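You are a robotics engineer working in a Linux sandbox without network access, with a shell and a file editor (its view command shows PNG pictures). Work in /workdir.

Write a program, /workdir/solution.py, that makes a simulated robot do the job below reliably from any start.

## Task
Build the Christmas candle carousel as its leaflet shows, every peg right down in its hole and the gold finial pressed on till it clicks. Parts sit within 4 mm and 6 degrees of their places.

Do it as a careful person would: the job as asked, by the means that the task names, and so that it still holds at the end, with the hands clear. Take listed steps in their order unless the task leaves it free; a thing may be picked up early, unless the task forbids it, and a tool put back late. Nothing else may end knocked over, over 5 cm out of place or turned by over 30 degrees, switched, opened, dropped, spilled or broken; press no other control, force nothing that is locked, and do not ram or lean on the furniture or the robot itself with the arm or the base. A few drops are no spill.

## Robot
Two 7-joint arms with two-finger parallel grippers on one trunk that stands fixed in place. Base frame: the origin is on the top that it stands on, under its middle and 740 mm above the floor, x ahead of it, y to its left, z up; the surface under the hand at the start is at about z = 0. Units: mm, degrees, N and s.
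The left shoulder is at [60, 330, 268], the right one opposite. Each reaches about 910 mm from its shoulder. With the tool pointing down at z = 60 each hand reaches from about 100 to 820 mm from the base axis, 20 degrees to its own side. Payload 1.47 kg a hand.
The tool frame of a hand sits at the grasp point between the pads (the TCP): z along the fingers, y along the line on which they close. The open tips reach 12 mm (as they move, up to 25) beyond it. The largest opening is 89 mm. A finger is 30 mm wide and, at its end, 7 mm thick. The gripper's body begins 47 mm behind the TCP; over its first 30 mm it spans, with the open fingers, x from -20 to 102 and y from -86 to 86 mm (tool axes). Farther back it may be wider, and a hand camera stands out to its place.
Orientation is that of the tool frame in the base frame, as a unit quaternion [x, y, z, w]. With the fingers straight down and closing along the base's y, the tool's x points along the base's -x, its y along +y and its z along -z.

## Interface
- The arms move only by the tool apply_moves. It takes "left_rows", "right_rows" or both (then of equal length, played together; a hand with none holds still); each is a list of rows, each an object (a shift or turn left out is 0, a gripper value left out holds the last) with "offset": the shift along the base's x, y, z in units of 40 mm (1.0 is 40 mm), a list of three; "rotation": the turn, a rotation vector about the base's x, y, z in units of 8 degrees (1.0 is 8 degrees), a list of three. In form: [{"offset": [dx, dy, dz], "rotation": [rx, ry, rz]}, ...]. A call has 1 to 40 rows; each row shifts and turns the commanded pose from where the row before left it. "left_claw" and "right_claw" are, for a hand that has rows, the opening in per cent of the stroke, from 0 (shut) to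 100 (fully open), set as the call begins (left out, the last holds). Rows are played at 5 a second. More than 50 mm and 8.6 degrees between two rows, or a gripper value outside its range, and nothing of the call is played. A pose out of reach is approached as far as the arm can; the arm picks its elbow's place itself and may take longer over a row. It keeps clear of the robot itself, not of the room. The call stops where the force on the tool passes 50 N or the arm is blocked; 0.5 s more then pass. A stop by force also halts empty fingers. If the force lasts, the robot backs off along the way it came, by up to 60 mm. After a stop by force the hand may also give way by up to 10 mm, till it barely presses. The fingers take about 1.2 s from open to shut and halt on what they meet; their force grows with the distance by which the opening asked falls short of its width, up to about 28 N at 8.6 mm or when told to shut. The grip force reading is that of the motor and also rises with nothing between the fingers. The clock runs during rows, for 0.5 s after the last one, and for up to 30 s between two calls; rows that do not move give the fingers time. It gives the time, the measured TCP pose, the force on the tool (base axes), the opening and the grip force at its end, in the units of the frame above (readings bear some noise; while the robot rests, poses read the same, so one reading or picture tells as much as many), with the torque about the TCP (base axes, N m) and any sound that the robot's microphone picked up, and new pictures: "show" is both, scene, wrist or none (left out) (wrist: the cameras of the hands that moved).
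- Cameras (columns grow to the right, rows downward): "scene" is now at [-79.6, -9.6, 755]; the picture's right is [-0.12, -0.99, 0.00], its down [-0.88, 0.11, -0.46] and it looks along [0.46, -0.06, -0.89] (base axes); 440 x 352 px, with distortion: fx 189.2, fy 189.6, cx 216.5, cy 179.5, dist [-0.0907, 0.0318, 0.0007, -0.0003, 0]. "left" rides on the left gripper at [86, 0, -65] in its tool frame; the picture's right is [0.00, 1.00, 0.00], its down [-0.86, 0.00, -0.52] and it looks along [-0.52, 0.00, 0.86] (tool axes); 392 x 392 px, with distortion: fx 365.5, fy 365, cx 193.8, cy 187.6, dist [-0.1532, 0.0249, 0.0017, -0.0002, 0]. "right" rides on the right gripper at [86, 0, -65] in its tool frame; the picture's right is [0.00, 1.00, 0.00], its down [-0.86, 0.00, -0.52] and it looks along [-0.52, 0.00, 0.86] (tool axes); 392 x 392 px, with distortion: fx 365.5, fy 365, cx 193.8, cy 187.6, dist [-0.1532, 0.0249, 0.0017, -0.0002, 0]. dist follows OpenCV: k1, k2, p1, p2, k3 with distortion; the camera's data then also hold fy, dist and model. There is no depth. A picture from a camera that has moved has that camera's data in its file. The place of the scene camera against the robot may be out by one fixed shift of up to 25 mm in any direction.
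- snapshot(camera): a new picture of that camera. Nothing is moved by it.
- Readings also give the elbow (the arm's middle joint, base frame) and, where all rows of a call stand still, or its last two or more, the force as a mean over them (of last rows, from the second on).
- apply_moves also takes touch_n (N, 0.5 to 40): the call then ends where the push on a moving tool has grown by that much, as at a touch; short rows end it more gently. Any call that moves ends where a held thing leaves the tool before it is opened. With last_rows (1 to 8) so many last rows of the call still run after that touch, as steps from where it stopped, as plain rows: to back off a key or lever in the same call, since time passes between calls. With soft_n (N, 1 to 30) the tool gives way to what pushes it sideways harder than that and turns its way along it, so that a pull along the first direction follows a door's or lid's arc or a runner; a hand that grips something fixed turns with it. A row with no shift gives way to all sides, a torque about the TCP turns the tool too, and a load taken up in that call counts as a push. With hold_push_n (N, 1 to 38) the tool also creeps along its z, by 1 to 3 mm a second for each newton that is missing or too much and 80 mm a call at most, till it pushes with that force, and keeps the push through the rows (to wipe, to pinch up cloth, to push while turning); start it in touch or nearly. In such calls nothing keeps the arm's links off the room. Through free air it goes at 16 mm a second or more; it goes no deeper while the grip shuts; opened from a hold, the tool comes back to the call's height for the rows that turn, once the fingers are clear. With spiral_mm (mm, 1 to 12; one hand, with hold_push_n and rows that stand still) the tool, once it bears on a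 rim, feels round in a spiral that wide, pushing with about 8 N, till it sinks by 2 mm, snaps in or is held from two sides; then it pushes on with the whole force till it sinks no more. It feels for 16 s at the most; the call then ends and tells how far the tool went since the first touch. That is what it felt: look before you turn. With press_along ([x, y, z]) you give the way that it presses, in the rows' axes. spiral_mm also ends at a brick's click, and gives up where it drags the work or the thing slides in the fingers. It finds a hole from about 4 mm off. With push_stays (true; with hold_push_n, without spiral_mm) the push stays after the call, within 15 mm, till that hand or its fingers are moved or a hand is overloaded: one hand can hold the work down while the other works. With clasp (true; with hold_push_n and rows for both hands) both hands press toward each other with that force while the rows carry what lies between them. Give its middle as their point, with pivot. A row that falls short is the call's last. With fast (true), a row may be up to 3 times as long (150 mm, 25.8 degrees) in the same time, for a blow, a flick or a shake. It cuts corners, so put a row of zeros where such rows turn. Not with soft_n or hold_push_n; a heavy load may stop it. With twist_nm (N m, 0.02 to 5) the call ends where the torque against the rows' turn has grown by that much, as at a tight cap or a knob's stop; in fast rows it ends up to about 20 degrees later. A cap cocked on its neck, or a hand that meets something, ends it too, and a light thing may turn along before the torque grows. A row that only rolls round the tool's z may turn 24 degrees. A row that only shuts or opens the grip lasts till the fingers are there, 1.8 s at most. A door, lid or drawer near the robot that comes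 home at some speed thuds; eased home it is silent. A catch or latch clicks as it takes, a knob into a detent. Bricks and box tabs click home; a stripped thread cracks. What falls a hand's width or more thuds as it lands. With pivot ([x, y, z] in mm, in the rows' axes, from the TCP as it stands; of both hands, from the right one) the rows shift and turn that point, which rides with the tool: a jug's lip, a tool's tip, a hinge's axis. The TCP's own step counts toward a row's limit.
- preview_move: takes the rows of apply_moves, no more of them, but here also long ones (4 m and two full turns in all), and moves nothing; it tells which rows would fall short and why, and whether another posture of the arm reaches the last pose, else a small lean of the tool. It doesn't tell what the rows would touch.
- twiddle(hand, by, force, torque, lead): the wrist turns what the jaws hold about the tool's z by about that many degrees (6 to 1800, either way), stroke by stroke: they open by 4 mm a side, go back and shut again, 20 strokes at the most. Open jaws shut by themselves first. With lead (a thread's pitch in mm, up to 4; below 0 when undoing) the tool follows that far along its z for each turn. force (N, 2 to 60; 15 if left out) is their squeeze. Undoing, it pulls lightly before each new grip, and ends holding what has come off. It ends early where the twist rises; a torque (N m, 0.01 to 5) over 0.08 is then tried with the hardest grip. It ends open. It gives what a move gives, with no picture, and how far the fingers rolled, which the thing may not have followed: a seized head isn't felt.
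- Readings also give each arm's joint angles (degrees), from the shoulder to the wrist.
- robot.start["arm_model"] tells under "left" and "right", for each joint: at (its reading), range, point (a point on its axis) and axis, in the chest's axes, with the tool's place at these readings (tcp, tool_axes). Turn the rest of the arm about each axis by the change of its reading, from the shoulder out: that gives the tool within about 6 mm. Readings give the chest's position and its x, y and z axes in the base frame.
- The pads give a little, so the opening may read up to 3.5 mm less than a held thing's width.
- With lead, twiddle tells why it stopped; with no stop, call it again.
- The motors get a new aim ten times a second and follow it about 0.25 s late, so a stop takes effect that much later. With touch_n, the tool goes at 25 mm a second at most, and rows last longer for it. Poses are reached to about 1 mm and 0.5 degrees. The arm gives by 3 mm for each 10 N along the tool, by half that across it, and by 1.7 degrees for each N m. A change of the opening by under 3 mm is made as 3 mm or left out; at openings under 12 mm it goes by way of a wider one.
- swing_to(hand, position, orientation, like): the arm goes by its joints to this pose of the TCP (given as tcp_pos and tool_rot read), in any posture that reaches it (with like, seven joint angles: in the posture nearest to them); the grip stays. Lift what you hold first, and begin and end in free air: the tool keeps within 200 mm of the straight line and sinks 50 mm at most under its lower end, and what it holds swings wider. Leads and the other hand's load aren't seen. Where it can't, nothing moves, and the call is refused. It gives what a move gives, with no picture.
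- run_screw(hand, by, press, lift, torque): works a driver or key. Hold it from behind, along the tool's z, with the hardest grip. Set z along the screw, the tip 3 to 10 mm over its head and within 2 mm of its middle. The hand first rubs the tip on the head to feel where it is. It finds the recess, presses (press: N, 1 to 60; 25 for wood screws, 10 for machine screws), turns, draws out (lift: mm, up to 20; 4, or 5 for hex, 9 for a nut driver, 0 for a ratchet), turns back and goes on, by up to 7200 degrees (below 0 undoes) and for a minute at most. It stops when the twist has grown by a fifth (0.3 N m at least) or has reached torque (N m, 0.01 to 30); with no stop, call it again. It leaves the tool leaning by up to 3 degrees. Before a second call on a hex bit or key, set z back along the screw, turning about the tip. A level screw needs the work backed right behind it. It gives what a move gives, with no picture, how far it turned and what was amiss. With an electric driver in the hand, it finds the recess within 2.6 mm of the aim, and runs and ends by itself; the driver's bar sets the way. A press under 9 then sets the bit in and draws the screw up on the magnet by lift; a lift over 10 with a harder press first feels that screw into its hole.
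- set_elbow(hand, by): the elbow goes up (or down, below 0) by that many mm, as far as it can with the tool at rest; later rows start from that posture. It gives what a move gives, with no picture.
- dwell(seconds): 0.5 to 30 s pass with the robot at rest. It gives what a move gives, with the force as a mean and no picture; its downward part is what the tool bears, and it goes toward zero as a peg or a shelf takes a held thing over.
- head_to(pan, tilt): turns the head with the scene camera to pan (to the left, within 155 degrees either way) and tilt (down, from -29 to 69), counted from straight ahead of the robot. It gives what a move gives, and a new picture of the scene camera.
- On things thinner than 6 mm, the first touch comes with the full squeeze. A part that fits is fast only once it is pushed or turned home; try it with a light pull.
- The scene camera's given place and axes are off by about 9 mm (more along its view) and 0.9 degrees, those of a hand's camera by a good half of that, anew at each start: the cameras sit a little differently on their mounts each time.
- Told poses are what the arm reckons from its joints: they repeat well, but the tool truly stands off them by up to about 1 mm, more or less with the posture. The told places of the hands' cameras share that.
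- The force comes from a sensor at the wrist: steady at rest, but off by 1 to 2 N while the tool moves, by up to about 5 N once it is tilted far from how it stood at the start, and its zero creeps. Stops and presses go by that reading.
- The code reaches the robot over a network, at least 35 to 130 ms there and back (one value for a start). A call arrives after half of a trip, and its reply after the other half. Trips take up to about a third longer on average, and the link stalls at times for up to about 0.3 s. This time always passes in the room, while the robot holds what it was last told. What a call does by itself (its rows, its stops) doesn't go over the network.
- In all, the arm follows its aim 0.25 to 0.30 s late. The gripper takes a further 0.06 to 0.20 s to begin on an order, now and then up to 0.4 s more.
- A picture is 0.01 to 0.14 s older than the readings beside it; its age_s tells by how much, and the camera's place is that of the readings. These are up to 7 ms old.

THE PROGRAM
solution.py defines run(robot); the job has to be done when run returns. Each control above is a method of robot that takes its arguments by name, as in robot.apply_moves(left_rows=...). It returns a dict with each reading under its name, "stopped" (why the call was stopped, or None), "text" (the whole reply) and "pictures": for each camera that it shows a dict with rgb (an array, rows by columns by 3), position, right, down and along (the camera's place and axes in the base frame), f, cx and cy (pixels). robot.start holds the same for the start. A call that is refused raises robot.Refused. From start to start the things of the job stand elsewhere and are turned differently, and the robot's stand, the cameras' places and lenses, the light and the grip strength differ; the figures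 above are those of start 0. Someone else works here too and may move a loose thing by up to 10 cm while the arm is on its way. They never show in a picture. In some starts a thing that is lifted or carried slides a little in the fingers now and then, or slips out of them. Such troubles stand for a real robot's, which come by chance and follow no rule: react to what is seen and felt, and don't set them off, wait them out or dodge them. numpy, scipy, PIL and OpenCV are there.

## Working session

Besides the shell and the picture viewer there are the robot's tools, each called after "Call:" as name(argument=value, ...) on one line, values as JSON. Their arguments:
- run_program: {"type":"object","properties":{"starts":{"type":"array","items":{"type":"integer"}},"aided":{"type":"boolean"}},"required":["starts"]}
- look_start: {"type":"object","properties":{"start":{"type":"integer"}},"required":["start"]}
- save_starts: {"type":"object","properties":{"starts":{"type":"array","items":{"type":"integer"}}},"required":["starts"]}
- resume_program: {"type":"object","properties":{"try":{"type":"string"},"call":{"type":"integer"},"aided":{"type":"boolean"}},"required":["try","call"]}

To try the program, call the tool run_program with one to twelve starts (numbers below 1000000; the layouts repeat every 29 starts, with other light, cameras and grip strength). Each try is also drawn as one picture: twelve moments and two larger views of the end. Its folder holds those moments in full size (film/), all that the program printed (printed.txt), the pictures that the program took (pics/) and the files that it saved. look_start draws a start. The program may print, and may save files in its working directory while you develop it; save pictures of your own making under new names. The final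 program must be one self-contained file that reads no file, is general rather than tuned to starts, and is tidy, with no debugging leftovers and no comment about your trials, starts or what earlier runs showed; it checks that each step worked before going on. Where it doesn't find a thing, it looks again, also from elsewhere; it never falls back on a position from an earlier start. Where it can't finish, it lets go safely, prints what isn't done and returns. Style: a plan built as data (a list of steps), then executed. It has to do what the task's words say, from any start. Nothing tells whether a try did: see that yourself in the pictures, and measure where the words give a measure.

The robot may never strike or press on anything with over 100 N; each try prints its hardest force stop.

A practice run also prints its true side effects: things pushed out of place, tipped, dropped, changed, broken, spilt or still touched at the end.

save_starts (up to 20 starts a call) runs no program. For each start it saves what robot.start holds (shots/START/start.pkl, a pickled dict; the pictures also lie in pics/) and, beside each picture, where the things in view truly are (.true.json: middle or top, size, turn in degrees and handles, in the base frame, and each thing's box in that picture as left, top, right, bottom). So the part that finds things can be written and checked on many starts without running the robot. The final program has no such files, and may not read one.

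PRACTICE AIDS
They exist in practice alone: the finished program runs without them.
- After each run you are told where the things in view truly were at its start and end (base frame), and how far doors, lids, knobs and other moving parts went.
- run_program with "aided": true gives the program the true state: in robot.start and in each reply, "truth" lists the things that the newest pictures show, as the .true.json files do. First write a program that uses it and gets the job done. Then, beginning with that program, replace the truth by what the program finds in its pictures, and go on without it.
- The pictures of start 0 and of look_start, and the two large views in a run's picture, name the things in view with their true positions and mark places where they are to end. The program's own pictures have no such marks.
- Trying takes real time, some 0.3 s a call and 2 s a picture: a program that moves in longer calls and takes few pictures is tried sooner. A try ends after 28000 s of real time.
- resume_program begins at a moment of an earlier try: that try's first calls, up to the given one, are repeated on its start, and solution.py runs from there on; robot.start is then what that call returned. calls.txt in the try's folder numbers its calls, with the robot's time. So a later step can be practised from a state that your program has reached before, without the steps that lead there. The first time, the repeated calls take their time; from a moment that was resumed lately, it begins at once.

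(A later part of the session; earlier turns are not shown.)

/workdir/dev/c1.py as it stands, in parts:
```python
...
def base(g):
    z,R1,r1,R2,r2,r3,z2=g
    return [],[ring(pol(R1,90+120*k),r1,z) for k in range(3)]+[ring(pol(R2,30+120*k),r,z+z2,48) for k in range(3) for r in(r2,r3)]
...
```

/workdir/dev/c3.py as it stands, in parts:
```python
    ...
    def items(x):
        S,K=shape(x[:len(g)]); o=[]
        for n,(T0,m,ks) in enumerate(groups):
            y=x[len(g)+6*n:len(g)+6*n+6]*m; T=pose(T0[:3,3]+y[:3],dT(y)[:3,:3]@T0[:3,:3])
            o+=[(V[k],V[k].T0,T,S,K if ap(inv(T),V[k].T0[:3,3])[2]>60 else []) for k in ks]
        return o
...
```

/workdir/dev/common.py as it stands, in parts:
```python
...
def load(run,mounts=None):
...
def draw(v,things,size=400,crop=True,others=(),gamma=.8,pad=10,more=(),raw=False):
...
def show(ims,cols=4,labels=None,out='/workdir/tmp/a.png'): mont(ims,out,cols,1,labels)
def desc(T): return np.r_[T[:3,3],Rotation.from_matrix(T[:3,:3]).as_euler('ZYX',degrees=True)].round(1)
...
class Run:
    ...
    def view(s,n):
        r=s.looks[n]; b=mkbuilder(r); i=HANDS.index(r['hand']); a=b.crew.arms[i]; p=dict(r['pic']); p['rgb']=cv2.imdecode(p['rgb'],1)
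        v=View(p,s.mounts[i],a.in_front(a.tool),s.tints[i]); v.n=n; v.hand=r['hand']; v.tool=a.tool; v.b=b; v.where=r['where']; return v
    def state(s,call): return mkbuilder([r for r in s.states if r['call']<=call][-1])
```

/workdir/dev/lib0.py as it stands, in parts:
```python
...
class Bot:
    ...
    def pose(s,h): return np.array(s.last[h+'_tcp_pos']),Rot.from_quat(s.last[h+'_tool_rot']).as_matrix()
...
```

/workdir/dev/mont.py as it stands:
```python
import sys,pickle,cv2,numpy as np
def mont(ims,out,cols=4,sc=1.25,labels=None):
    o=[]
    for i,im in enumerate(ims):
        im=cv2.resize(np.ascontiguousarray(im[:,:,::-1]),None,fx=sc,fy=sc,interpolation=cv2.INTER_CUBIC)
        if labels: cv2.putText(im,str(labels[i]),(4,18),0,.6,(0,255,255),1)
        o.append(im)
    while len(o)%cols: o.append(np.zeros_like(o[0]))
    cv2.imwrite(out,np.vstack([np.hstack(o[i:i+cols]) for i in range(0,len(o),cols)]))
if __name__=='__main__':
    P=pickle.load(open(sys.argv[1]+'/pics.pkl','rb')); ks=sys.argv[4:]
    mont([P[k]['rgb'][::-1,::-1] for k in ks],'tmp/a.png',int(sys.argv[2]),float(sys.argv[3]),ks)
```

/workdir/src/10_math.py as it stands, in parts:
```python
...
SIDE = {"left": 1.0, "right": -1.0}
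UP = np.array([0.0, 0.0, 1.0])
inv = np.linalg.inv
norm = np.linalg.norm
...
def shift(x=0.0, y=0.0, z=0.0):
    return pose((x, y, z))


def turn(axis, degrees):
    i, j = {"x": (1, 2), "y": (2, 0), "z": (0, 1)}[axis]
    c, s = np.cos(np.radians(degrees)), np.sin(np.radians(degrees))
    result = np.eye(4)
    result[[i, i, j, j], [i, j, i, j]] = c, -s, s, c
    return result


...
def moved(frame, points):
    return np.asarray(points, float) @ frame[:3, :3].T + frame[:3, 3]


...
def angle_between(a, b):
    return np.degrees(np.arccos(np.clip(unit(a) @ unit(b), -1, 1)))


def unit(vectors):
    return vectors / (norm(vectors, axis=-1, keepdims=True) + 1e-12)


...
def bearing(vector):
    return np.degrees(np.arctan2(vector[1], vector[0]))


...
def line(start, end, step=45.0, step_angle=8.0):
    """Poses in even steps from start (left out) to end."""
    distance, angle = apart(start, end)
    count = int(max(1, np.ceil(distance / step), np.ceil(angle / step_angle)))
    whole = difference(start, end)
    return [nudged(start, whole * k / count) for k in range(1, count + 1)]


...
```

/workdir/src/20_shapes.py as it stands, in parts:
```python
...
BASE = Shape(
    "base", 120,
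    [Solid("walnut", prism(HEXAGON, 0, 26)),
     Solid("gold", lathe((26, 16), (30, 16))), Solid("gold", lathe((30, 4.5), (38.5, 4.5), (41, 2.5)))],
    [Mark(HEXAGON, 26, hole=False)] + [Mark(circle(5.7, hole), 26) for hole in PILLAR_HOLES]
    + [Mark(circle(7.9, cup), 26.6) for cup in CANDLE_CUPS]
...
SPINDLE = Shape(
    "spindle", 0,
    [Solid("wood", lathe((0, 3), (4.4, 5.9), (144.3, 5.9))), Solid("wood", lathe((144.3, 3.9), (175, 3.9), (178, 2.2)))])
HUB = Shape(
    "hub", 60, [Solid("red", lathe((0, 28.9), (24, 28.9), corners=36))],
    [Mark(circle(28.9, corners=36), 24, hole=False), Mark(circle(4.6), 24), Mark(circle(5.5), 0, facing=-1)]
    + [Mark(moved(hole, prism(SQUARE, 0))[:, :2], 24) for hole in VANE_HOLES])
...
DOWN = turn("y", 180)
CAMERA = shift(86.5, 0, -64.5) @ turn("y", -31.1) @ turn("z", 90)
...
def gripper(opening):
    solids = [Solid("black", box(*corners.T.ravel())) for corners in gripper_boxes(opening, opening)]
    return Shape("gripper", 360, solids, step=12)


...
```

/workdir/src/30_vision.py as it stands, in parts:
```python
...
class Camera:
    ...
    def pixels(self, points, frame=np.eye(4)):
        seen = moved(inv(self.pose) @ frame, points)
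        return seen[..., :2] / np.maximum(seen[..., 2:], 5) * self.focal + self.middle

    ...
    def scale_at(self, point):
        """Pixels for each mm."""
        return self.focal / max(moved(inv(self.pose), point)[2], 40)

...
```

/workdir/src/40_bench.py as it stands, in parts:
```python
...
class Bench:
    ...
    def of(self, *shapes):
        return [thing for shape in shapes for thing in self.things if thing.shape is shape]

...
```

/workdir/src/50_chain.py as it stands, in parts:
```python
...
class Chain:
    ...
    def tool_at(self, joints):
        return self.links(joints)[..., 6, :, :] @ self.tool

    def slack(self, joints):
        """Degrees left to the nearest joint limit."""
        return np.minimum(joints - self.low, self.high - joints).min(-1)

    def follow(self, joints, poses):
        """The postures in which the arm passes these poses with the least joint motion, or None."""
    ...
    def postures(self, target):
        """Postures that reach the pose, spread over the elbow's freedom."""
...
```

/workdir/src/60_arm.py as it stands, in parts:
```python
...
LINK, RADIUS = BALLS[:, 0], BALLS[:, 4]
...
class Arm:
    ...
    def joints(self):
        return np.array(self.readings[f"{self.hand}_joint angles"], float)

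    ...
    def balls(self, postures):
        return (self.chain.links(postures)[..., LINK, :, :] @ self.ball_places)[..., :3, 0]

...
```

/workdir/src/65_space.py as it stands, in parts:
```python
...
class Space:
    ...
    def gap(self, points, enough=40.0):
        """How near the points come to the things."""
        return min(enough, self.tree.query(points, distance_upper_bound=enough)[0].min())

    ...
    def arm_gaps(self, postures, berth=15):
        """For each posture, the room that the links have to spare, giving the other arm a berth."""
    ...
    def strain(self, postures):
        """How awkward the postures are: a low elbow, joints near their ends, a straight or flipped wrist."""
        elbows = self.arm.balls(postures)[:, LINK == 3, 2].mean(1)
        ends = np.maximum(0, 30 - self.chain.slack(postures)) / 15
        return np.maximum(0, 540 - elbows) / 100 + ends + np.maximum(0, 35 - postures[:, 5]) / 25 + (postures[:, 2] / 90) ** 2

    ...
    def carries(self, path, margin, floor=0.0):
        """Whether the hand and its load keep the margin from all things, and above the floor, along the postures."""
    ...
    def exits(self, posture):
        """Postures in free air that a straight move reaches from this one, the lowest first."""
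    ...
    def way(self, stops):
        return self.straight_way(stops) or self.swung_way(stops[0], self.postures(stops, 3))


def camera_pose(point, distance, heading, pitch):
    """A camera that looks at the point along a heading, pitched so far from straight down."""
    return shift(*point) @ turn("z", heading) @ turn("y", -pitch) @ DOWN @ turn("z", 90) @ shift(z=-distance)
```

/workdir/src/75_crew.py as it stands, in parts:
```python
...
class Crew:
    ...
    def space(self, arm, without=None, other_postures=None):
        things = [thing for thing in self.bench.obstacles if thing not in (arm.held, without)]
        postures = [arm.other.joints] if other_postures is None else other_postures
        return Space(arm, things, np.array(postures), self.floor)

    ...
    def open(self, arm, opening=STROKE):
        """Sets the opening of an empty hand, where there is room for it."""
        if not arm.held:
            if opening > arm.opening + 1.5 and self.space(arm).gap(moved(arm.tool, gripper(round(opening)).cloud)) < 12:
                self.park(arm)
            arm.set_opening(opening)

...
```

```bash
cd /workdir/dev && cat > t7.py <<'E'
from common import *
R=Run('014_start3'); ims=[]
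for n in (95,96,114,115):
    v=R.view(n); T=v.b.bench.things; sp=[t for t in T if t.shape is SPINDLE]; hub=[t for t in T if t.shape is HUB]
    ims.append(draw(v,sp+hub,380,others=T,pad=25,more=T,raw=True))
for n in (95,96,114,115):
    v=R.view(n); T=v.b.bench.things; sp=[t for t in T if t.shape is SPINDLE]; hub=[t for t in T if t.shape is HUB]
    ims.append(draw(v,sp+hub,380,others=T,pad=25,more=T))
show(ims,4)
E
python3 t7.py;  awk '/advance spindle/{f=1} /advance finial/{f=0} f' ../runs/014_start3/log.txt | grep -v "   \. \|  look " | cut -c1-170 | tail -28; sed -n 136,142p ../src/20_shapes.py;  sed -n 150,162p ../src/20_shapes.py; sed -n 176,178p ../src/20_shapes.py
```

```text
[569 1014s]     at [-0.3 -0.3 36.2 -0.3 -0.3 -0.1]  {}
[570 1016s]     at [-0.2 -0.3 31.7  0.1  0.1  0.3] touch {'touch_n': 2.5}
[571 1017s]     at [-0.3 -0.  39.4  0.1  0.1  0.3]  {}
[573 1019s] TROUBLE Trouble("it won't go in") at ['carry_out', 'advance', 'insert']
[573 1019s] === advance hub real 1244 cpu 172
[573 1019s] choose hub [316.2 -40.7 231.2  91.9   0.7  -0. ] turning 0.1 s -> ('left', 'cost', 5.7, 'grasp', [-0.5, -0.2, 28.9, -2.6, 13.5, -179.9], 'take', [-90.7, -14.2
[592 1065s]     refit hub [130, 131] 0.42 d [-2.6 -4.2 -1.4 -2.6  0.4  3.3] -> [ 317.9 -384.7    4.9  123.2    1.9    1.2]
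[592 1065s]   forget hub [ 317.9 -384.7    4.9  123.2    1.9    1.2]
[592 1065s]   found hub 0.87 [ 319.8 -377.9   -0.8    3.5    0.     0.3]
[592 1065s] === advance hub real 1291 cpu 179
[592 1065s] choose hub [ 319.8 -377.9   -0.8    3.5    0.     0.3] direct 3.6 s -> ('right', 'cost', 2.3, 'grasp', [0.0, 0.0, 25.6, 90.0, 0.0, 180.0], 'take', [-86.5, 0.3
[595 1076s]     refit hub [132] 0.83 d [ 0.6  0.2  0.1 -0.1  0.1 -0.1] -> [ 320.4 -377.7   -0.7    3.3    0.1    0.2]
[595 1076s]     refit hub [132, 130, 131] 0.85 d [ 0.   0.  -0.   0.  -0.1  0.1] -> [ 320.4 -377.7   -0.7    3.4    0.1    0.2]
[604 1092s]     refit crown [133] 0.81 d [-0.3  1.8 -0.1  0.1  0.1 -0.1] -> [315.9 -41.7 140.9  31.4  -0.   -0.1]
[604 1092s]     refit spindle [133] 0.77 d [-0.5 -1.1  0.1  0.3 -0.2  0. ] -> [316.2 -41.9  48.3  31.4  -0.   -0.5]
[604 1092s]   measure hub [133] True 0.69 dgrip [ 0.9  0.4 -0.2  0.1  0.1 -0.6]
[606 1094s]     at [-0.3 -0.2 45.6  0.2 -0.1  0.2]  {'touch_n': 4}
[609 1103s]     refit crown [134, 135] 0.8 d [ 0.4 -1.3 -0.8  0.  -0.1 -0.2] -> [316.3 -43.  140.1  31.3  -0.1  -0.1]
[609 1103s]     refit spindle [134, 135] 0.79 d [ 0.8 -0.7 -0.1  0.1  0.2 -0. ] -> [317.6 -43.9  47.4  31.3  -0.   -0.3]
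[609 1103s]   measure hub [134, 135] True 0.72 dgrip [-2.  -0.3  0.5  0.3 -0.5  0. ]
[610 1104s]     at [-0.4  0.1 39.2 -0.5  0.4 -0.2]  {}
[611 1105s]     at [-0.2  0.2 36.4  0.1 -0.1 -0.2]  {}
[612 1108s]     at [-0.2  0.4 27.5  0.1 -0.1 -0.2]  {'touch_n': 2.5}
[613 1112s]     at [-0.1  0.4 -1.7  0.1 -0.2  0.3]  {'touch_n': 3}
[617 1118s]     refit crown [136, 137] 0.77 d [-0.  -0.2 -0.1  0.2  0.2 -0.1] -> [316.3 -43.2 140.   31.2  -0.1   0.1]
[617 1118s]     refit spindle [136, 137] 0.61 d [-0.7 -0.1 -1.6  0.1 -0.2  0. ] -> [316.6 -43.9  45.7  31.2  -0.2  -0.1]
[617 1118s]     refit hub [136, 137] 0.83 d [ 0.7  1.6 -0.9 -0.1  0.2  0.3] -> [316.7 -42.3 188.6  31.5   0.1  -0.1]
[617 1118s] SEATED hub [ 1.4  1.  -0.9  0.   0.3  0.3] 0.83


def block(name, top, height, holes):
    marks = [Mark(top, height, hole=False)] + [Mark(hole, height) for hole in holes]
    return Shape(name, 360, [Solid("pine", prism(top, 0, height))], marks, step=6)


TURNTABLE = Shape(
    "turntable", 120,
    [Solid("wood", lathe((0, 55), (11.7, 55), corners=48)), Solid("wood", lathe((11.7, 13), (34, 13)))],
    [Mark(circle(55, corners=48), 11.7, hole=False), Mark(circle(13), 34, hole=False), Mark(circle(8.1), 34)]
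    + [Mark(circle(4.2, hole), 11.7) for hole in FIGURE_HOLES] + [Mark(circle(6), 0, facing=-1)])
TREE = Shape(
    "fir tree", 0,
    [Solid("green", lathe((15.6, 13.9), (26, 13.8), (34, 8.7))), Solid("green", lathe((34, 11.9), (46.7, 6.3))),
     Solid("green", lathe((46.7, 8.9), (64, 0.6))), Solid("green", lathe((10, 7.7), (15.6, 7.7))), PEG])
TOADSTOOL = Shape(
    "toadstool", 0,
    [Solid("red", lathe((29.7, 14.7), (37, 14.7), (42, 13), (46, 10.5), (48.8, 5.6), (50, 1))),
     Solid("white", lathe((10, 8.9), (29.7, 6.9))), PEG])
SPINDLE = Shape(
    "spindle", 0,
    [Solid("wood", lathe((0, 3), (4.4, 5.9), (144.3, 5.9))), Solid("wood", lathe((144.3, 3.9), (175, 3.9), (178, 2.2)))])
```

View /workdir/tmp/a.png

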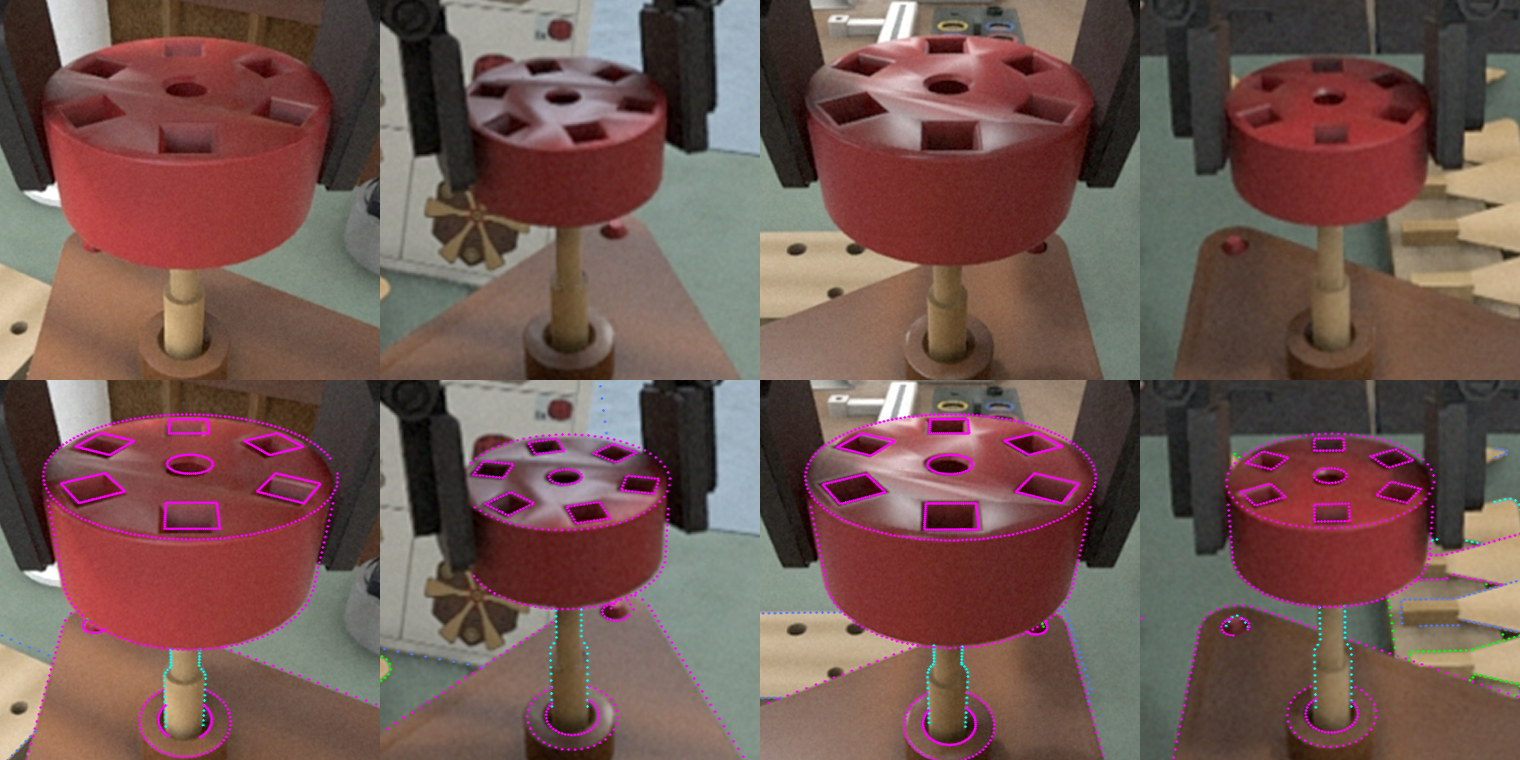

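```bash
cd /workdir/dev && cat > t7.py <<'E'
from common import *
R=Run('014_start3'); ims=[]; lab=[]
for n in (89,90,93,94,95,96,112,113,114,115,134,135):
    v=R.view(n); c=np.array([316.3,-43,200.]); uv=v.pixels(c); h=60*v.scale_at(c); size=380; sc=-size/2/h
    A=np.array([[sc,0,size/2-sc*uv[0]],[0,sc,size/2-sc*uv[1]]])
    im=(255*(cv2.warpAffine(v.image,A,(size,size),flags=cv2.INTER_CUBIC).clip(0,255)/255)**.7).astype(np.uint8)
    ims.append(im); d=c-v.pose[:3,3]; lab.append(f"{n} {v.hand[0]} hd{bearing(d):.0f} p{angle_between(d,-UP):.0f} d{norm(d):.0f}")
show(ims,4,lab)
E
python3 t7.py
```

```text
(no output)
```

View /workdir/tmp/a.png

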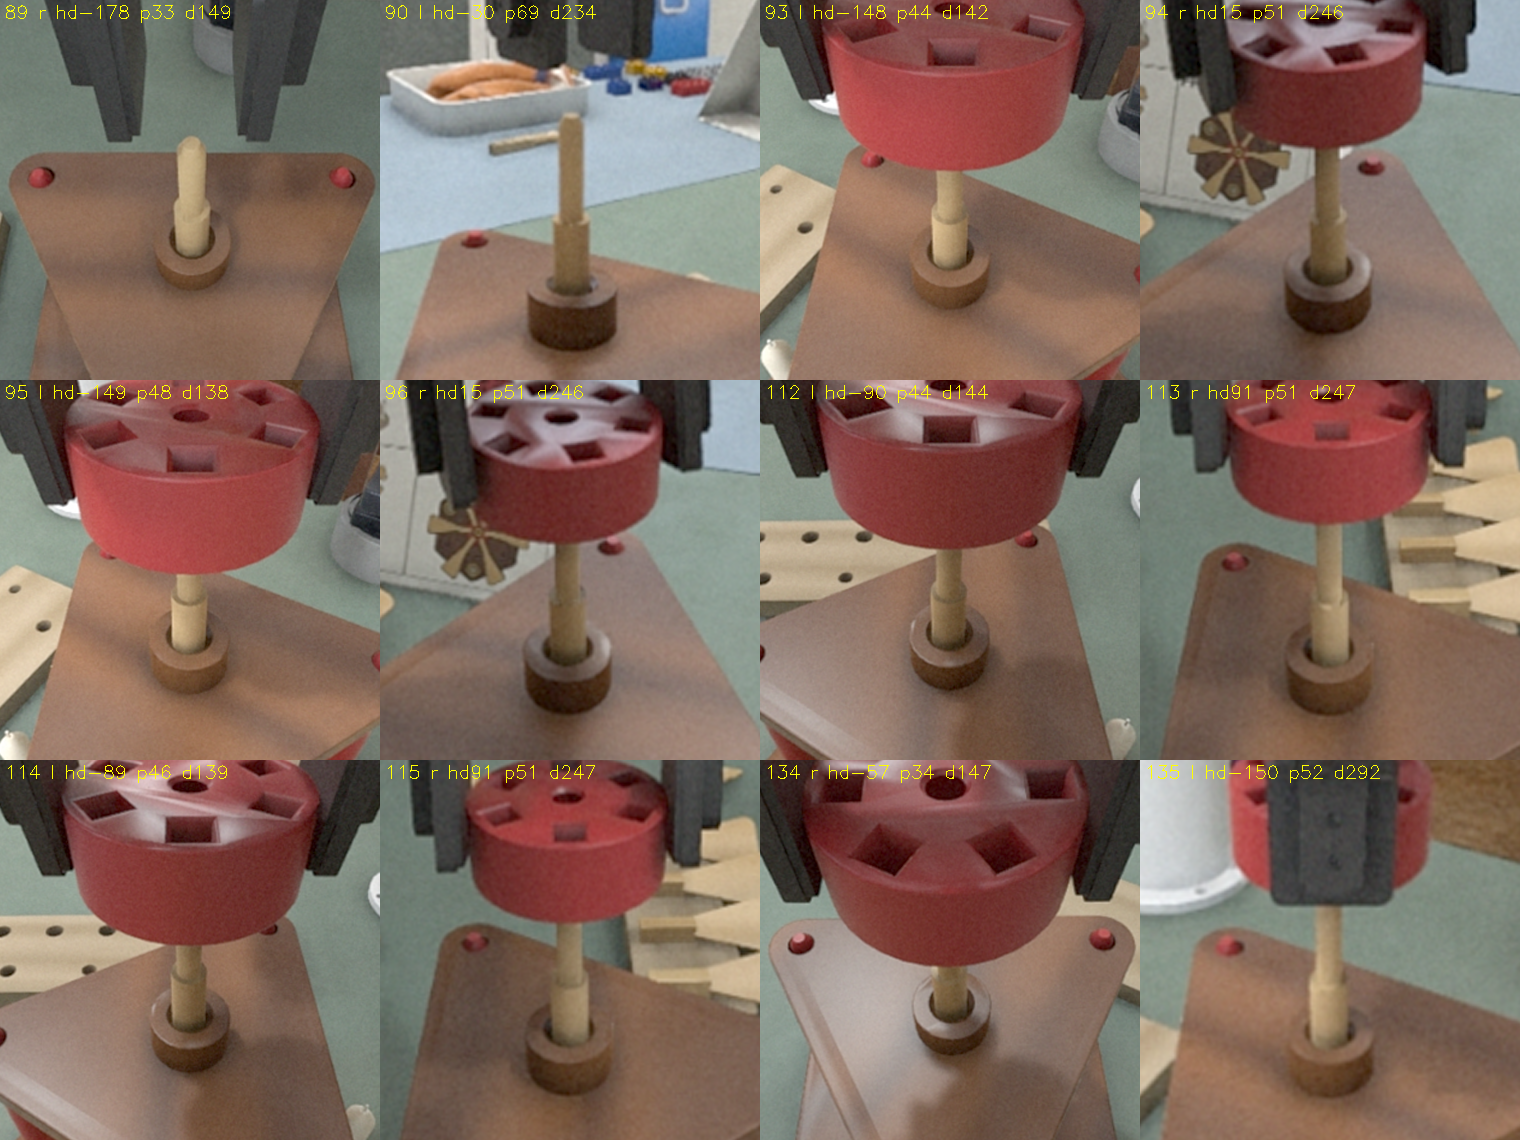

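```bash
cd /workdir/dev && cat > t8.py <<'E'
from common import *
R=Run('014_start0'); v=R.view(2); b=v.b; a=b.crew.arms[0]; sp=b.crew.space(a); base=b.bench.of(BASE)[0]
print(a.joints)
for d,p in ((330,31),(330,15),(420,31),(330,45)):
  out=[]
  for h in range(-180,180,20):
    tool=camera_pose(base.centre,d,h,p)@inv(CAMERA)
    g=sp.gap(moved(tool,gripper(89).cloud)); f=a.chain.postures(tool); f=f[a.chain.slack(f)>7]
    sp.floor=205
    out.append((h,len(f),round(sp.arm_gaps(f).max()) if len(f) else None,bool(sp.way([tool]))))
  print(d,p,tool[2,3].round(),out)
for yaw in (70,45,95,160,135,185):
    tool=shift(*base.pose[:2,3],260)@turn('z',yaw)@DOWN; f=a.chain.postures(tool); f=f[a.chain.slack(f)>7]
    print(yaw,len(f),len(f) and sp.arm_gaps(f).max(),sp.gap(moved(tool,gripper(89).cloud)),sp.postures([tool]),sp.way([tool]) is not None)
print(b.crew.arms[1].rest_posture, b.crew.arms[1].balls(b.crew.arms[1].rest_posture).round())
E
python3 t8.py; python3 - <<'E'
import json,glob
for s in range(20):
    T={}
    for f in glob.glob(f'/workdir/shots/{s}/pics/*.true.json'):
        for t in json.load(open(f))['things']:
            if t['name']=='carousel base': T=t
    print(s,T.get('centre'),end='; ')
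E
```

```text
[  21.7   11.7   43.2  100.8   -8.5   70.6 -133. ]
330 31 238.0 [(-180, 94, 97, True), (-160, 86, 103, True), (-140, 117, 102, True), (-120, 145, 87, True), (-100, 143, 67, True), (-80, 141, 46, True), (-60, 148, 19, True), (-40, 136, -10, False), (-20, 136, -35, False), (0, 123, -50, False), (20, 101, -52, False), (40, 93, -48, False), (60, 108, -29, False), (80, 113, -3, False), (100, 117, 16, False), (120, 117, 41, True), (140, 114, 65, True), (160, 103, 86, True)]
330 15 253.0 [(-180, 133, -20, False), (-160, 115, -27, False), (-140, 103, -25, False), (-120, 116, -16, False), (-100, 95, -7, False), (-80, 90, 16, False), (-60, 99, 33, True), (-40, 81, 41, True), (-20, 82, 32, True), (0, 103, 28, True), (20, 88, 28, True), (40, 111, 40, True), (60, 138, 36, True), (80, 141, 32, True), (100, 133, 36, True), (120, 151, 18, False), (140, 133, 2, True), (160, 134, -12, False)]
420 31 315.0 [(-180, 99, 128, True), (-160, 112, 147, True), (-140, 138, 133, True), (-120, 128, 107, True), (-100, 120, 76, True), (-80, 134, 41, True), (-60, 141, 4, True), (-40, 138, -30, False), (-20, 106, -71, False), (0, 118, -85, False), (20, 133, -88, False), (40, 122, -79, False), (60, 106, -67, False), (80, 83, -42, False), (100, 63, -11, False), (120, 45, 19, False), (140, 61, 61, True), (160, 83, 97, True)]
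330 45 211.0 [(-180, 94, -5, False), (-160, 83, 3, True), (-140, 125, 27, True), (-120, 158, 67, True), (-100, 172, 139, True), (-80, 182, 104, True), (-60, 181, 69, True), (-40, 166, 21, False), (-20, 162, -30, False), (0, 139, -84, False), (20, 127, -86, False), (40, 99, -94, False), (60, 103, -61, False), (80, 63, -27, False), (100, 0, None, False), (120, 0, None, False), (140, 0, None, False), (160, 68, 3, True)]
70 91 17.31787512650226 40.0 [array([ 22.67,  11.71,  42.19, 100.65,  -8.29,  70.81, -43.  ])] False
45 91 17.328892028303528 40.0 [array([ 18.53,  12.58,  46.99, 100.6 ,  -9.7 ,  70.99, -67.  ])] False
95 91 17.30536662292957 40.0 [array([ 18.54,  12.58,  46.98, 100.61,  -9.69,  70.99, -17.  ])] False
160 91 17.282202690034012 40.0 [array([ 22.7 ,  11.71,  42.16, 100.64,  -8.29,  70.81,  47.  ])] False
135 91 17.288111908361998 40.0 [array([ 18.55,  12.58,  46.96, 100.6 ,  -9.69,  70.99,  23.  ])] False
185 91 17.281487988453733 40.0 [array([ 18.57,  12.58,  46.95, 100.6 ,  -9.69,  70.99,  73.  ])] False
[-104.64  -50.52   29.47  111.95   24.3   112.68   55.  ] [[  60. -330.  268.]
 [  14. -318.  268.]
 [  43. -254.  325.]
 [  93. -203.  376.]
 [ 112. -272.  325.]
 [ 106. -342.  268.]
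 [ 113. -168.  431.]
 [ 169. -240.  619.]
 [ 215. -236.  600.]
 [ 123. -197.  565.]
 [ 204. -190.  532.]
 [  91. -150.  508.]
 [ 135. -146.  490.]
 [ 179. -142.  472.]
 [ 208. -296.  634.]
 [ 223. -354.  660.]
 [ 260. -490.  697.]
 [ 260. -490.  632.]
 [ 240. -416.  687.]
 [ 260. -490.  577.]]
0 [311.0, -123.0, 21.0]; 1 [312.0, 173.0, 21.0]; 2 [313.0, 123.0, 21.0]; 3 [316.0, -43.0, 21.0]; 4 [335.0, 187.0, 21.0]; 5 [343.0, 195.0, 21.0]; 6 [316.0, -138.0, 21.0]; 7 [274.0, -172.0, 21.0]; 8 [326.0, -85.0, 21.0]; 9 [361.0, 158.0, 21.0]; 10 [318.0, 57.0, 21.0]; 11 [349.0, 159.0, 21.0]; 12 [330.0, -125.0, 21.0]; 13 [330.0, -125.0, 21.0]; 14 [320.0, -114.0, 21.0]; 15 [351.0, -178.0, 21.0]; 16 [335.0, -132.0, 21.0]; 17 [321.0, -129.0, 21.0]; 18 [312.0, 31.0, 21.0]; 19 [361.0, -175.0, 21.0]; 
```

```bash
cd /workdir/dev && cat > t8.py <<'E'
from common import *
for s in range(6):
    R=Run(f'014_start{s}'); b=R.state(100); print([a.rest_posture.round() for a in b.crew.arms])
for a in b.crew.arms:
  print(a.chain.low,a.chain.high)
  for rest in (a.rest, shift(300,530*SIDE[a.hand],420)@turn('z',40*SIDE[a.hand]+90)@DOWN):
    f=a.chain.postures(rest); f=f[a.chain.slack(f)>7]; sp=b.crew.space(a,None,[a.other.rest_posture])
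    B=a.balls(f); inner=(B[:,LINK>=2,1]*SIDE[a.hand]-RADIUS[LINK>=2]).min(1); st=sp.strain(f); g=sp.arm_gaps(f)
    print(a.hand,rest[:3,3],len(f))
    for k in np.argsort(st)[:24:3]: print('  ',f[k].round(),'inner',inner[k].round(),'elbow',B[k,LINK==3].mean(0).round(),'strain',st[k].round(2),'gap',g[k].round())
E
python3 t8.py
```

```text
[array([-19., -38., -11., 114.,  -7., 104., -79.]), array([-105.,  -51.,   29.,  112.,   24.,  113.,   55.])]
[array([ 26., -50., -29., 112., -24., 112., -53.]), array([-105.,  -50.,   29.,  112.,   24.,  113.,   55.])]
[array([ 26., -50., -29., 112., -24., 112., -53.]), array([-105.,  -50.,   29.,  112.,   24.,  113.,   55.])]
[array([-15., -39., -13., 114.,  -8., 104., -77.]), array([-105.,  -50.,   29.,  112.,   24.,  113.,   55.])]
[array([ 26., -50., -29., 112., -24., 112., -53.]), array([-105.,  -51.,   29.,  112.,   24.,  113.,   55.])]
[array([ 26., -50., -29., 112., -24., 112., -53.]), array([-105.,  -51.,   30.,  112.,   24.,  113.,   55.])]
[-175. -116. -175.   -3. -175.  -95. -175.] [175. 118. 175. 181. 175. 178. 175.]
left [260. 490. 440.] 202
   [-39. -37.   0. 114.   0. 103. -89.] inner 152.0 elbow [ -4. 276. 579.] strain 0.0 gap 186.0
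   [-31. -37.  -4. 114.  -3. 103. -85.] inner 169.0 elbow [-17. 294. 579.] strain 0.0 gap 186.0
   [-52. -38.   7. 114.   4. 104. -95.] inner 130.0 elbow [ 18. 252. 578.] strain 0.01 gap 184.0
   [-19. -38. -11. 114.  -7. 104. -79.] inner 197.0 elbow [-34. 321. 576.] strain 0.01 gap 180.0
   [ -64.  -39.   13.  114.    9.  104. -101.] inner 112.0 elbow [ 42. 232. 575.] strain 0.02 gap 177.0
   [ -7. -40. -16. 114. -11. 105. -73.] inner 227.0 elbow [-47. 351. 572.] strain 0.03 gap 173.0
   [ -75.  -41.   19.  113.   13.  106. -107.] inner 99.0 elbow [ 69. 214. 569.] strain 0.04 gap 170.0
   [  3. -42. -21. 113. -15. 107. -67.] inner 260.0 elbow [-56. 382. 565.] strain 0.06 gap 166.0
left [300. 530. 420.] 169
   [-38. -29.  -1. 112.  -1.  97. -89.] inner 182.0 elbow [ 28. 309. 590.] strain 0.0 gap 221.0
   [-48. -29.   6. 112.   3.  97. -93.] inner 166.0 elbow [ 42. 293. 590.] strain 0.0 gap 218.0
   [-22. -30. -12. 112.  -6.  97. -83.] inner 208.0 elbow [  9. 336. 588.] strain 0.02 gap 213.0
   [-63. -30.  15. 112.   8.  97. -99.] inner 146.0 elbow [ 66. 270. 587.] strain 0.03 gap 210.0
   [ -8. -32. -21. 112. -11.  98. -77.] inner 237.0 elbow [ -7. 364. 584.] strain 0.05 gap 205.0
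   [ -77.  -33.   24.  112.   13.   99. -105.] inner 130.0 elbow [ 92. 251. 581.] strain 0.07 gap 202.0
   [  5. -35. -28. 111. -16. 100. -71.] inner 269.0 elbow [-19. 395. 577.] strain 0.1 gap 198.0
   [ -90.  -36.   30.  111.   18.  101. -111.] inner 119.0 elbow [121. 235. 573.] strain 0.11 gap 192.0
[-175. -116. -175.   -3. -175.  -95. -175.] [175. 118. 175. 181. 175. 178. 175.]
right [ 260. -490.  440.] 194
   [-39. -37.   0. 114.   0. 103.  91.] inner 152.0 elbow [  -4. -276.  579.] strain 0.0 gap 186.0
   [-31. -37.  -4. 114.  -3. 103.  95.] inner 169.0 elbow [ -17. -294.  579.] strain 0.0 gap 186.0
   [-52. -38.   7. 114.   4. 103.  85.] inner 130.0 elbow [  18. -253.  578.] strain 0.01 gap 184.0
   [-19. -38. -11. 114.  -7. 104. 101.] inner 197.0 elbow [ -34. -321.  576.] strain 0.01 gap 180.0
   [-64. -39.  13. 114.   9. 104.  79.] inner 112.0 elbow [  42. -232.  575.] strain 0.02 gap 177.0
   [ -7. -40. -16. 114. -11. 105. 107.] inner 227.0 elbow [ -46. -351.  572.] strain 0.03 gap 173.0
   [-75. -41.  19. 113.  13. 106.  73.] inner 99.0 elbow [  69. -214.  569.] strain 0.04 gap 170.0
   [  4. -42. -21. 113. -15. 107. 113.] inner 260.0 elbow [ -55. -382.  565.] strain 0.06 gap 166.0
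right [ 300. -530.  420.] 159
   [-38. -29.  -1. 112.  -1.  97.  91.] inner 182.0 elbow [  28. -309.  590.] strain 0.0 gap 221.0
   [-48. -29.   6. 112.   3.  97.  87.] inner 166.0 elbow [  42. -293.  590.] strain 0.0 gap 218.0
   [-22. -30. -12. 112.  -6.  97.  97.] inner 208.0 elbow [   9. -336.  588.] strain 0.02 gap 213.0
   [-63. -30.  15. 112.   8.  97.  81.] inner 146.0 elbow [  66. -270.  587.] strain 0.03 gap 210.0
   [ -8. -32. -21. 112. -11.  98. 103.] inner 237.0 elbow [  -7. -364.  584.] strain 0.05 gap 205.0
   [-77. -33.  24. 112.  13.  99.  75.] inner 130.0 elbow [  93. -251.  581.] strain 0.07 gap 202.0
   [  5. -35. -28. 111. -16. 100. 109.] inner 269.0 elbow [ -19. -395.  577.] strain 0.1 gap 198.0
   [-90. -36.  30. 111.  18. 101.  69.] inner 119.0 elbow [ 121. -235.  573.] strain 0.11 gap 196.0
```

```bash
cd /workdir/dev && cat > t8.py <<'E'
from common import *
R=Run('014_start1'); b=R.state(500)
for a in b.crew.arms:
    sp=b.crew.space(a); print(a.hand,a.joints,desc(a.tool@DOWN),'gap',sp.arm_gaps(a.joints[None]),'slack',a.chain.slack(a.joints),sp.gap(moved(a.tool,gripper(round(a.opening)).cloud)))
    print([(d,p.round(),sp.arm_gaps(p[None],40)) for d,p in sp.exits(a.joints)])
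    tool=a.tool; away=unit((tool[:3,3]-a.shoulder)*(1,1,0))
    for dist in (40,90,150,220):
      for nm,d in zip('up up+ up- back away'.split(),(UP,UP+.6*away,UP-.6*away,-tool[:3,2],away)):
        p=a.chain.follow(a.joints,line(tool,shift(*dist*unit(d))@tool,25.))
        print('  ',dist,nm,None if p is None else (sp.arm_gaps(p).round(),a.chain.slack(p).min().round(),sp.carries(p,3),sp.carries(p[-1:],28)))
E
python3 t8.py
```

```text
left [ 51.3 -46.9   8.8 147.9 164.7 -58.5  49.2] [218.1 205.5 274.7 -15.1 -28.6   0.3] gap [-8.88] slack 10.300000000000011 38.70159800340775
[(0, array([ 51., -47.,   9., 148., 165., -58.,  49.]), array([-33.88])), (40, array([ 52., -46.,   7., 141., 164., -65.,  47.]), array([-23.95])), (90, array([ 52., -44.,   6., 131., 164., -72.,  45.]), array([-31.14])), (150, array([ 54., -55.,   8., 129., 167., -85.,  44.]), array([33.94]))]
   40 up (array([-5.,  1.]), np.float64(10.0), True, True)
   40 up+ (array([-16., -20.]), np.float64(11.0), True, np.False_)
   40 up- (array([4., 3.]), np.float64(9.0), True, True)
   40 back (array([ 4., 10.]), np.float64(9.0), True, True)
   40 away (array([-29., -47.]), np.float64(11.0), True, np.False_)
   90 up (array([-4.,  3.,  3., -6.]), np.float64(10.0), True, True)
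   90 up+ (array([-17., -21., -24., -43.]), np.float64(11.0), True, np.False_)
   90 up- (array([ 3.,  4., 11., 22.]), np.float64(9.0), True, True)
   90 back (array([ 6., 11., 19., 30.]), np.float64(8.0), True, True)
   90 away (array([-31., -52., -72., -91.]), np.float64(12.0), np.False_, np.False_)
   150 up (array([ -4.,   5.,  -1.,  -9., -15., -21.]), np.float64(10.0), True, True)
   150 up+ (array([-17., -21., -30., -51., -72., -87.]), np.float64(11.0), np.False_, np.False_)
   150 up- (array([ 4.,  6., 14., 28., 38., 43.]), np.float64(8.0), True, True)
   150 back (array([ 7., 12., 22., 35., 45., 50.]), np.float64(6.0), True, True)
   150 away (array([ -33.,  -56.,  -78.,  -98., -115., -124.]), np.float64(12.0), np.False_, np.False_)
   220 up (array([ -4.,   4.,   0.,  -9., -14., -21., -21., -26., -33.]), np.float64(5.0), True, True)
   220 up+ (array([ -17.,  -21.,  -29.,  -49.,  -70.,  -86., -101., -108., -119.]), np.float64(11.0), np.False_, True)
   220 up- (array([ 4.,  4., 13., 27., 38., 42., 50., 62., 75.]), np.float64(-1.0), True, True)
   220 back (array([ 7., 12., 21., 34., 44., 49., 58., 61., 66.]), np.float64(0.0), True, True)
   220 away (array([ -32.,  -55.,  -76.,  -97., -114., -123., -130., -117., -131.]), np.float64(12.0), np.False_, np.False_)
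right [61.7 17.3  2.1 92.4 -1.2 70.3 51.4] [ 312.3  172.2  243.4 -167.3    0.4    0.2] gap [-8.88] slack 88.6 38.47670594786896
[(0, array([62., 17.,  2., 92., -1., 70., 51.]), array([-33.88])), (40, array([62., 21.,  2., 81., -1., 77., 51.]), array([-33.24])), (90, array([62., 29.,  2., 63., -2., 88., 51.]), array([-18.99]))]
   40 up (array([-11., -10.]), np.float64(90.0), True, True)
   40 up+ (array([-10.,  -9.]), np.float64(85.0), True, True)
   40 up- (array([-11., -11.]), np.float64(87.0), True, True)
   40 back (array([-11., -11.]), np.float64(90.0), True, True)
   40 away (array([-7., -2.]), np.float64(83.0), True, True)
   90 up (array([-11., -10.,  -6.,   2.]), np.float64(81.0), True, True)
   90 up+ (array([-10.,  -8.,  -2.,   6.]), np.float64(66.0), True, True)
   90 up- (array([-11., -10.,  -6.,   1.]), np.float64(87.0), True, True)
   90 back (array([-11., -10.,  -6.,   1.]), np.float64(81.0), True, True)
   90 away (array([-6., -1.,  6.,  9.]), np.float64(62.0), True, True)
   150 up (array([-11.,  -9.,  -4.,   6.,  18.,  31.]), np.float64(65.0), True, True)
   150 up+ None
   150 up- (array([-11., -10.,  -4.,   5.,  -4.,  -8.]), np.float64(87.0), True, True)
   150 back (array([-11., -10.,  -4.,   5.,  17.,  30.]), np.float64(65.0), True, True)
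   150 away None
   220 up None
   220 up+ None
   220 up- (array([-11., -10.,  -4.,   4.,  -3.,  -8., -10., -11.,  -9.]), np.float64(82.0), True, True)
   220 back None
   220 away None
```

```bash
cd /workdir/dev && cat > t8.py <<'E'
from common import *
R=Run('014_start1'); b=R.state(500)
a=b.crew.arms[0]; sp=b.crew.space(a)
for rest in (a.rest_posture,np.array([5,-42,-21,113,-15,107,-67.])):
  st=sp.exits(a.joints)[-1][1]
  for d,end in sp.exits(rest)[:2]:
    path=np.linspace(st,end,30); print(d,sp.arm_gaps(path,40).round(),sp.carries(path,22,75))
print(a.chain.tool_at(path)[:,:3,3].round().tolist())
E
python3 t8.py; grep -h "insert/close_view/view_from$" ../runs/014_*/log.txt | wc -l; grep -h "measure .* \[[0-9]*, [0-9]*\]" ../runs/014_*/log.txt | wc -l; grep -hc SEATED ../runs/014_*/log.txt; cat > t9.py <<'E'
from common import *
for s in range(6):
    R=Run(f'014_start{s}'); out=[]
    for n,r in R.looks.items():
        j=np.array(r['read'][r['hand']+'_joint angles'])
        if j[5]<10 or abs(j[2])>90 or abs(j[4])>110: out.append((n,r['where'][:22],j.round().astype(int).tolist()))
    print(s,len(R.looks),*out,sep='\n  ')
E
python3 t9.py
```

```text
0 [ 34.  -1. -43. -60. -74. -67. -56. -29.  -2.  21.  41.  59.  75.  89. 101. 105. 104. 103. 100.  92.  74.  41.   8. -12.  -6.  14.  52.  71.  89. 118.] True
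40 [ 34.  -2. -45. -63. -81. -65. -48. -18.   9.  32.  55.  75.  92. 107. 120. 125. 126. 124. 121. 114.  99.  68.  32.   8.   6.  19.  50.  85.  97. 121.] True
0 [ 34.   1. -41. -61. -68. -72. -62. -37. -11.  10.  30.  50.  69.  81.  87.  91.  95. 100. 104.  96.  74.  51.  28.  13.  13.  25.  54.  73.  86. 109.] True
40 [ 34.  -1. -44. -62. -76. -71. -58. -29.  -2.  22.  44.  65.  85.  97. 101. 105. 110. 116. 122. 119.  99.  73.  45.  27.  25.  36.  61.  85.  94. 112.] True
[[157.0, 254.0, 403.0], [200.0, 248.0, 420.0], [242.0, 245.0, 443.0], [280.0, 245.0, 471.0], [314.0, 247.0, 504.0], [344.0, 251.0, 539.0], [368.0, 255.0, 576.0], [387.0, 258.0, 613.0], [400.0, 261.0, 650.0], [409.0, 261.0, 684.0], [413.0, 258.0, 715.0], [415.0, 254.0, 742.0], [415.0, 247.0, 763.0], [413.0, 239.0, 778.0], [412.0, 229.0, 786.0], [410.0, 220.0, 787.0], [410.0, 212.0, 782.0], [410.0, 207.0, 770.0], [412.0, 205.0, 752.0], [413.0, 208.0, 729.0], [415.0, 216.0, 702.0], [415.0, 230.0, 672.0], [413.0, 250.0, 641.0], [407.0, 276.0, 609.0], [397.0, 306.0, 579.0], [382.0, 340.0, 551.0], [361.0, 377.0, 526.0], [335.0, 414.0, 505.0], [302.0, 450.0, 490.0], [265.0, 483.0, 480.0]]
82
106
13
10
14
14
13
14
0
  139
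  (41, 'take/last_look', [33, -19, -13, 165, -155, -38, 88])
  (96, 'insert/close_view/view', [86, -22, -21, 163, -123, 12, -57])
  (98, 'insert', [86, -22, -21, 163, -123, 12, -57])
  (137, 'take/last_look', [-11, -2, -9, 163, 143, 41, -157])
1
  88
  (86, 'insert/close_view/view', [51, -47, 9, 148, 165, -58, 49])
  (88, 'insert', [51, -47, 9, 148, 165, -58, 49])
2
  121
  (43, 'insert/close_view/view', [8, -25, -18, 157, -150, -40, -90])
  (45, 'insert', [8, -25, -18, 157, -150, -40, -90])
  (49, 'insert/close_view/view', [40, -23, -54, 168, -130, -34, -131])
  (51, 'insert', [40, -23, -54, 168, -130, -34, -131])
3
  159
  (31, 'take/last_look', [108, -25, -48, 156, 154, -44, 111])
4
  104
  (27, 'insert/close_view/view', [36, -6, 23, 146, -113, 8, -55])
  (29, 'insert', [36, -6, 23, 146, -113, 8, -55])
  (102, 'next_part/inspect/clos', [-41, -30, -12, 158, 159, -46, -113])
  (104, 'take/last_look', [-103, -67, 96, 156, -148, -46, -107])
5
  110
```

```bash
cd /workdir && sed -n 1,128p src/20_shapes.py; cat dev/ed.py
```

```text
# ---------------------------------------------------------------- shapes

def circle(radius, centre=(0, 0), corners=24):
    angles = np.arange(corners) * 2 * np.pi / corners
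    return centre + radius * np.c_[np.cos(angles), np.sin(angles)]


def oblong(x0, x1, y0, y1):
    return np.array([(x0, y0), (x1, y0), (x1, y1), (x0, y1)], float)


def rounded(centres, radius):
    points = np.vstack([circle(radius, centre) for centre in centres])
    return points[ConvexHull(points).vertices]


def prism(flat, *levels):
    return np.vstack([np.c_[flat, np.full(len(flat), float(z))] for z in levels])


def box(x0, x1, y0, y1, z0, z1):
    return prism(oblong(x0, x1, y0, y1), z0, z1)


def lathe(*profile, corners=24):
    """A convex body of revolution from (height, radius) pairs."""
    return np.vstack([prism(circle(radius, corners=corners), z) for z, radius in profile])


class Solid:
    """A convex piece of a thing."""

    def __init__(self, colour, points):
        hull = ConvexHull(points)
        self.colour = colour
        self.points = points[hull.vertices]
        self.triangles = points[hull.simplices]
        self.planes = np.unique(hull.equations.round(4), axis=0)
        self.bounds = np.array([points.min(0), points.max(0)])
        self.centre = self.bounds.mean(0)
        self.radius = norm(points - self.centre, axis=1).max()

    def surface(self, step):
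        """Points all over the surface, about a step apart."""
        found = [self.points]
        for a, b, c in self.triangles:
            u, v = (np.linspace(0, 1, int(2 * norm(end - a) / step) + 2) for end in (b, c))
            u, v = (grid.reshape(-1, 1) for grid in np.meshgrid(u, v))
            found.append(a + u * (b - a) + np.minimum(v, 1 - u) * (c - a))
        found = np.vstack(found)
        found = found[np.argsort(-norm((found - self.centre) / np.ptp(self.bounds, axis=0), axis=1))]
        return found[np.unique(np.round(found / step), axis=0, return_index=True)[1]]

    def depth_of(self, points):
        """How far the points lie outside; below zero inside."""
        return (points @ self.planes[:, :3].T + self.planes[:, 3]).max(1)

    def crossed(self, eye, points):
        """Which of the sight lines from the eye to the points pass through the piece."""
        start = self.planes[:, :3] @ eye + self.planes[:, 3] + 0.25
        rate = (points - eye) @ self.planes[:, :3].T + 1e-9
        at = -start / rate
        return np.where(rate < 0, at, 0).max(1) < np.where(rate > 0, at, 1).min(1)


@dataclass(eq=False)
class Mark:
    """A flat closed line on a face: the rim of a hole, or else of the face."""
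    flat: np.ndarray
    level: float
    hole: bool = True
    facing: int = 1


class Shape:
    """A kind of thing, upright with its foot at the origin. It repeats every period degrees (0: round)."""

    def __init__(self, name, period, solids, marks=(), step=4.0):
        self.name, self.period, self.solids, self.marks, self.step = name, period, solids, marks, step
        self.colour = solids[0].colour
        self.points = np.vstack([solid.points for solid in solids])
        self.splits = np.cumsum([len(solid.points) for solid in solids])[:-1]
        self.centre = (self.points.min(0) + self.points.max(0)) / 2
        self.radius = norm(self.points - self.centre, axis=1).max()

    @cached_property
    def cloud(self):
        return np.vstack([solid.surface(self.step) for solid in self.solids])

    def standing(self, attitude):
        """The attitude, raised till the shape just touches the plane z = 0."""
        return shift(z=-moved(attitude, self.points)[:, 2].min()) @ attitude

    def resting(self, attitude, weight=None):
        """The pose on the plane z = 0 on the face that lies under the weight in this attitude."""
        planes = ConvexHull(self.points).equations
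        weight = self.centre if weight is None else np.array(weight)
        down = planes[np.argmax(planes[:, :3] @ attitude[2, :3] / (planes[:, :3] @ weight + planes[:, 3])), :3]
        settle = Rotation.align_vectors([-UP], [attitude[:3, :3] @ down])[0]
        return self.standing(pose(axes=settle.as_matrix()) @ attitude)


@dataclass(eq=False)
class Thing:
    shape: Shape
    pose: np.ndarray
    home: object = None
    merit: float = 0.0

    @property
    def centre(self):
        return moved(self.pose, self.shape.centre)

    @property
    def cloud(self):
        return moved(self.pose, self.shape.cloud)

    @property
    def deck(self):
        """The height of the top of its main body."""
        return self.pose[2, 3] + self.shape.solids[0].bounds[1, 2]


PILLAR_HOLES = [polar(78, 90 + 120 * k) for k in range(3)]
CANDLE_CUPS = [polar(86, 30 + 120 * k) for k in range(3)]
FIGURE_HOLES = [polar(37.1, 30 + 120 * k) for k in range(3)]
import glob
def rep(old,new,count=1):
    hits=[(f,open(f).read()) for f in sorted(glob.glob('/workdir/src/*.py'))+['/workdir/dev/trace.py'] if old in open(f).read()]
    n=sum(s.count(old) for _,s in hits)
    assert n==count or (count is None and n), (n,old)
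    for f,s in hits: open(f,'w').write(s.replace(old,new))
def between(a,b,new):
    hits=[f for f in sorted(glob.glob('/workdir/src/*.py')) if a in open(f).read()]; assert len(hits)==1,(hits,a)
    s=open(hits[0]).read(); assert s.count(a)==1,a; i=s.index(a); j=s.index(b,i+1) if b else len(s); open(hits[0],'w').write(s[:i]+new+s[j:])
```

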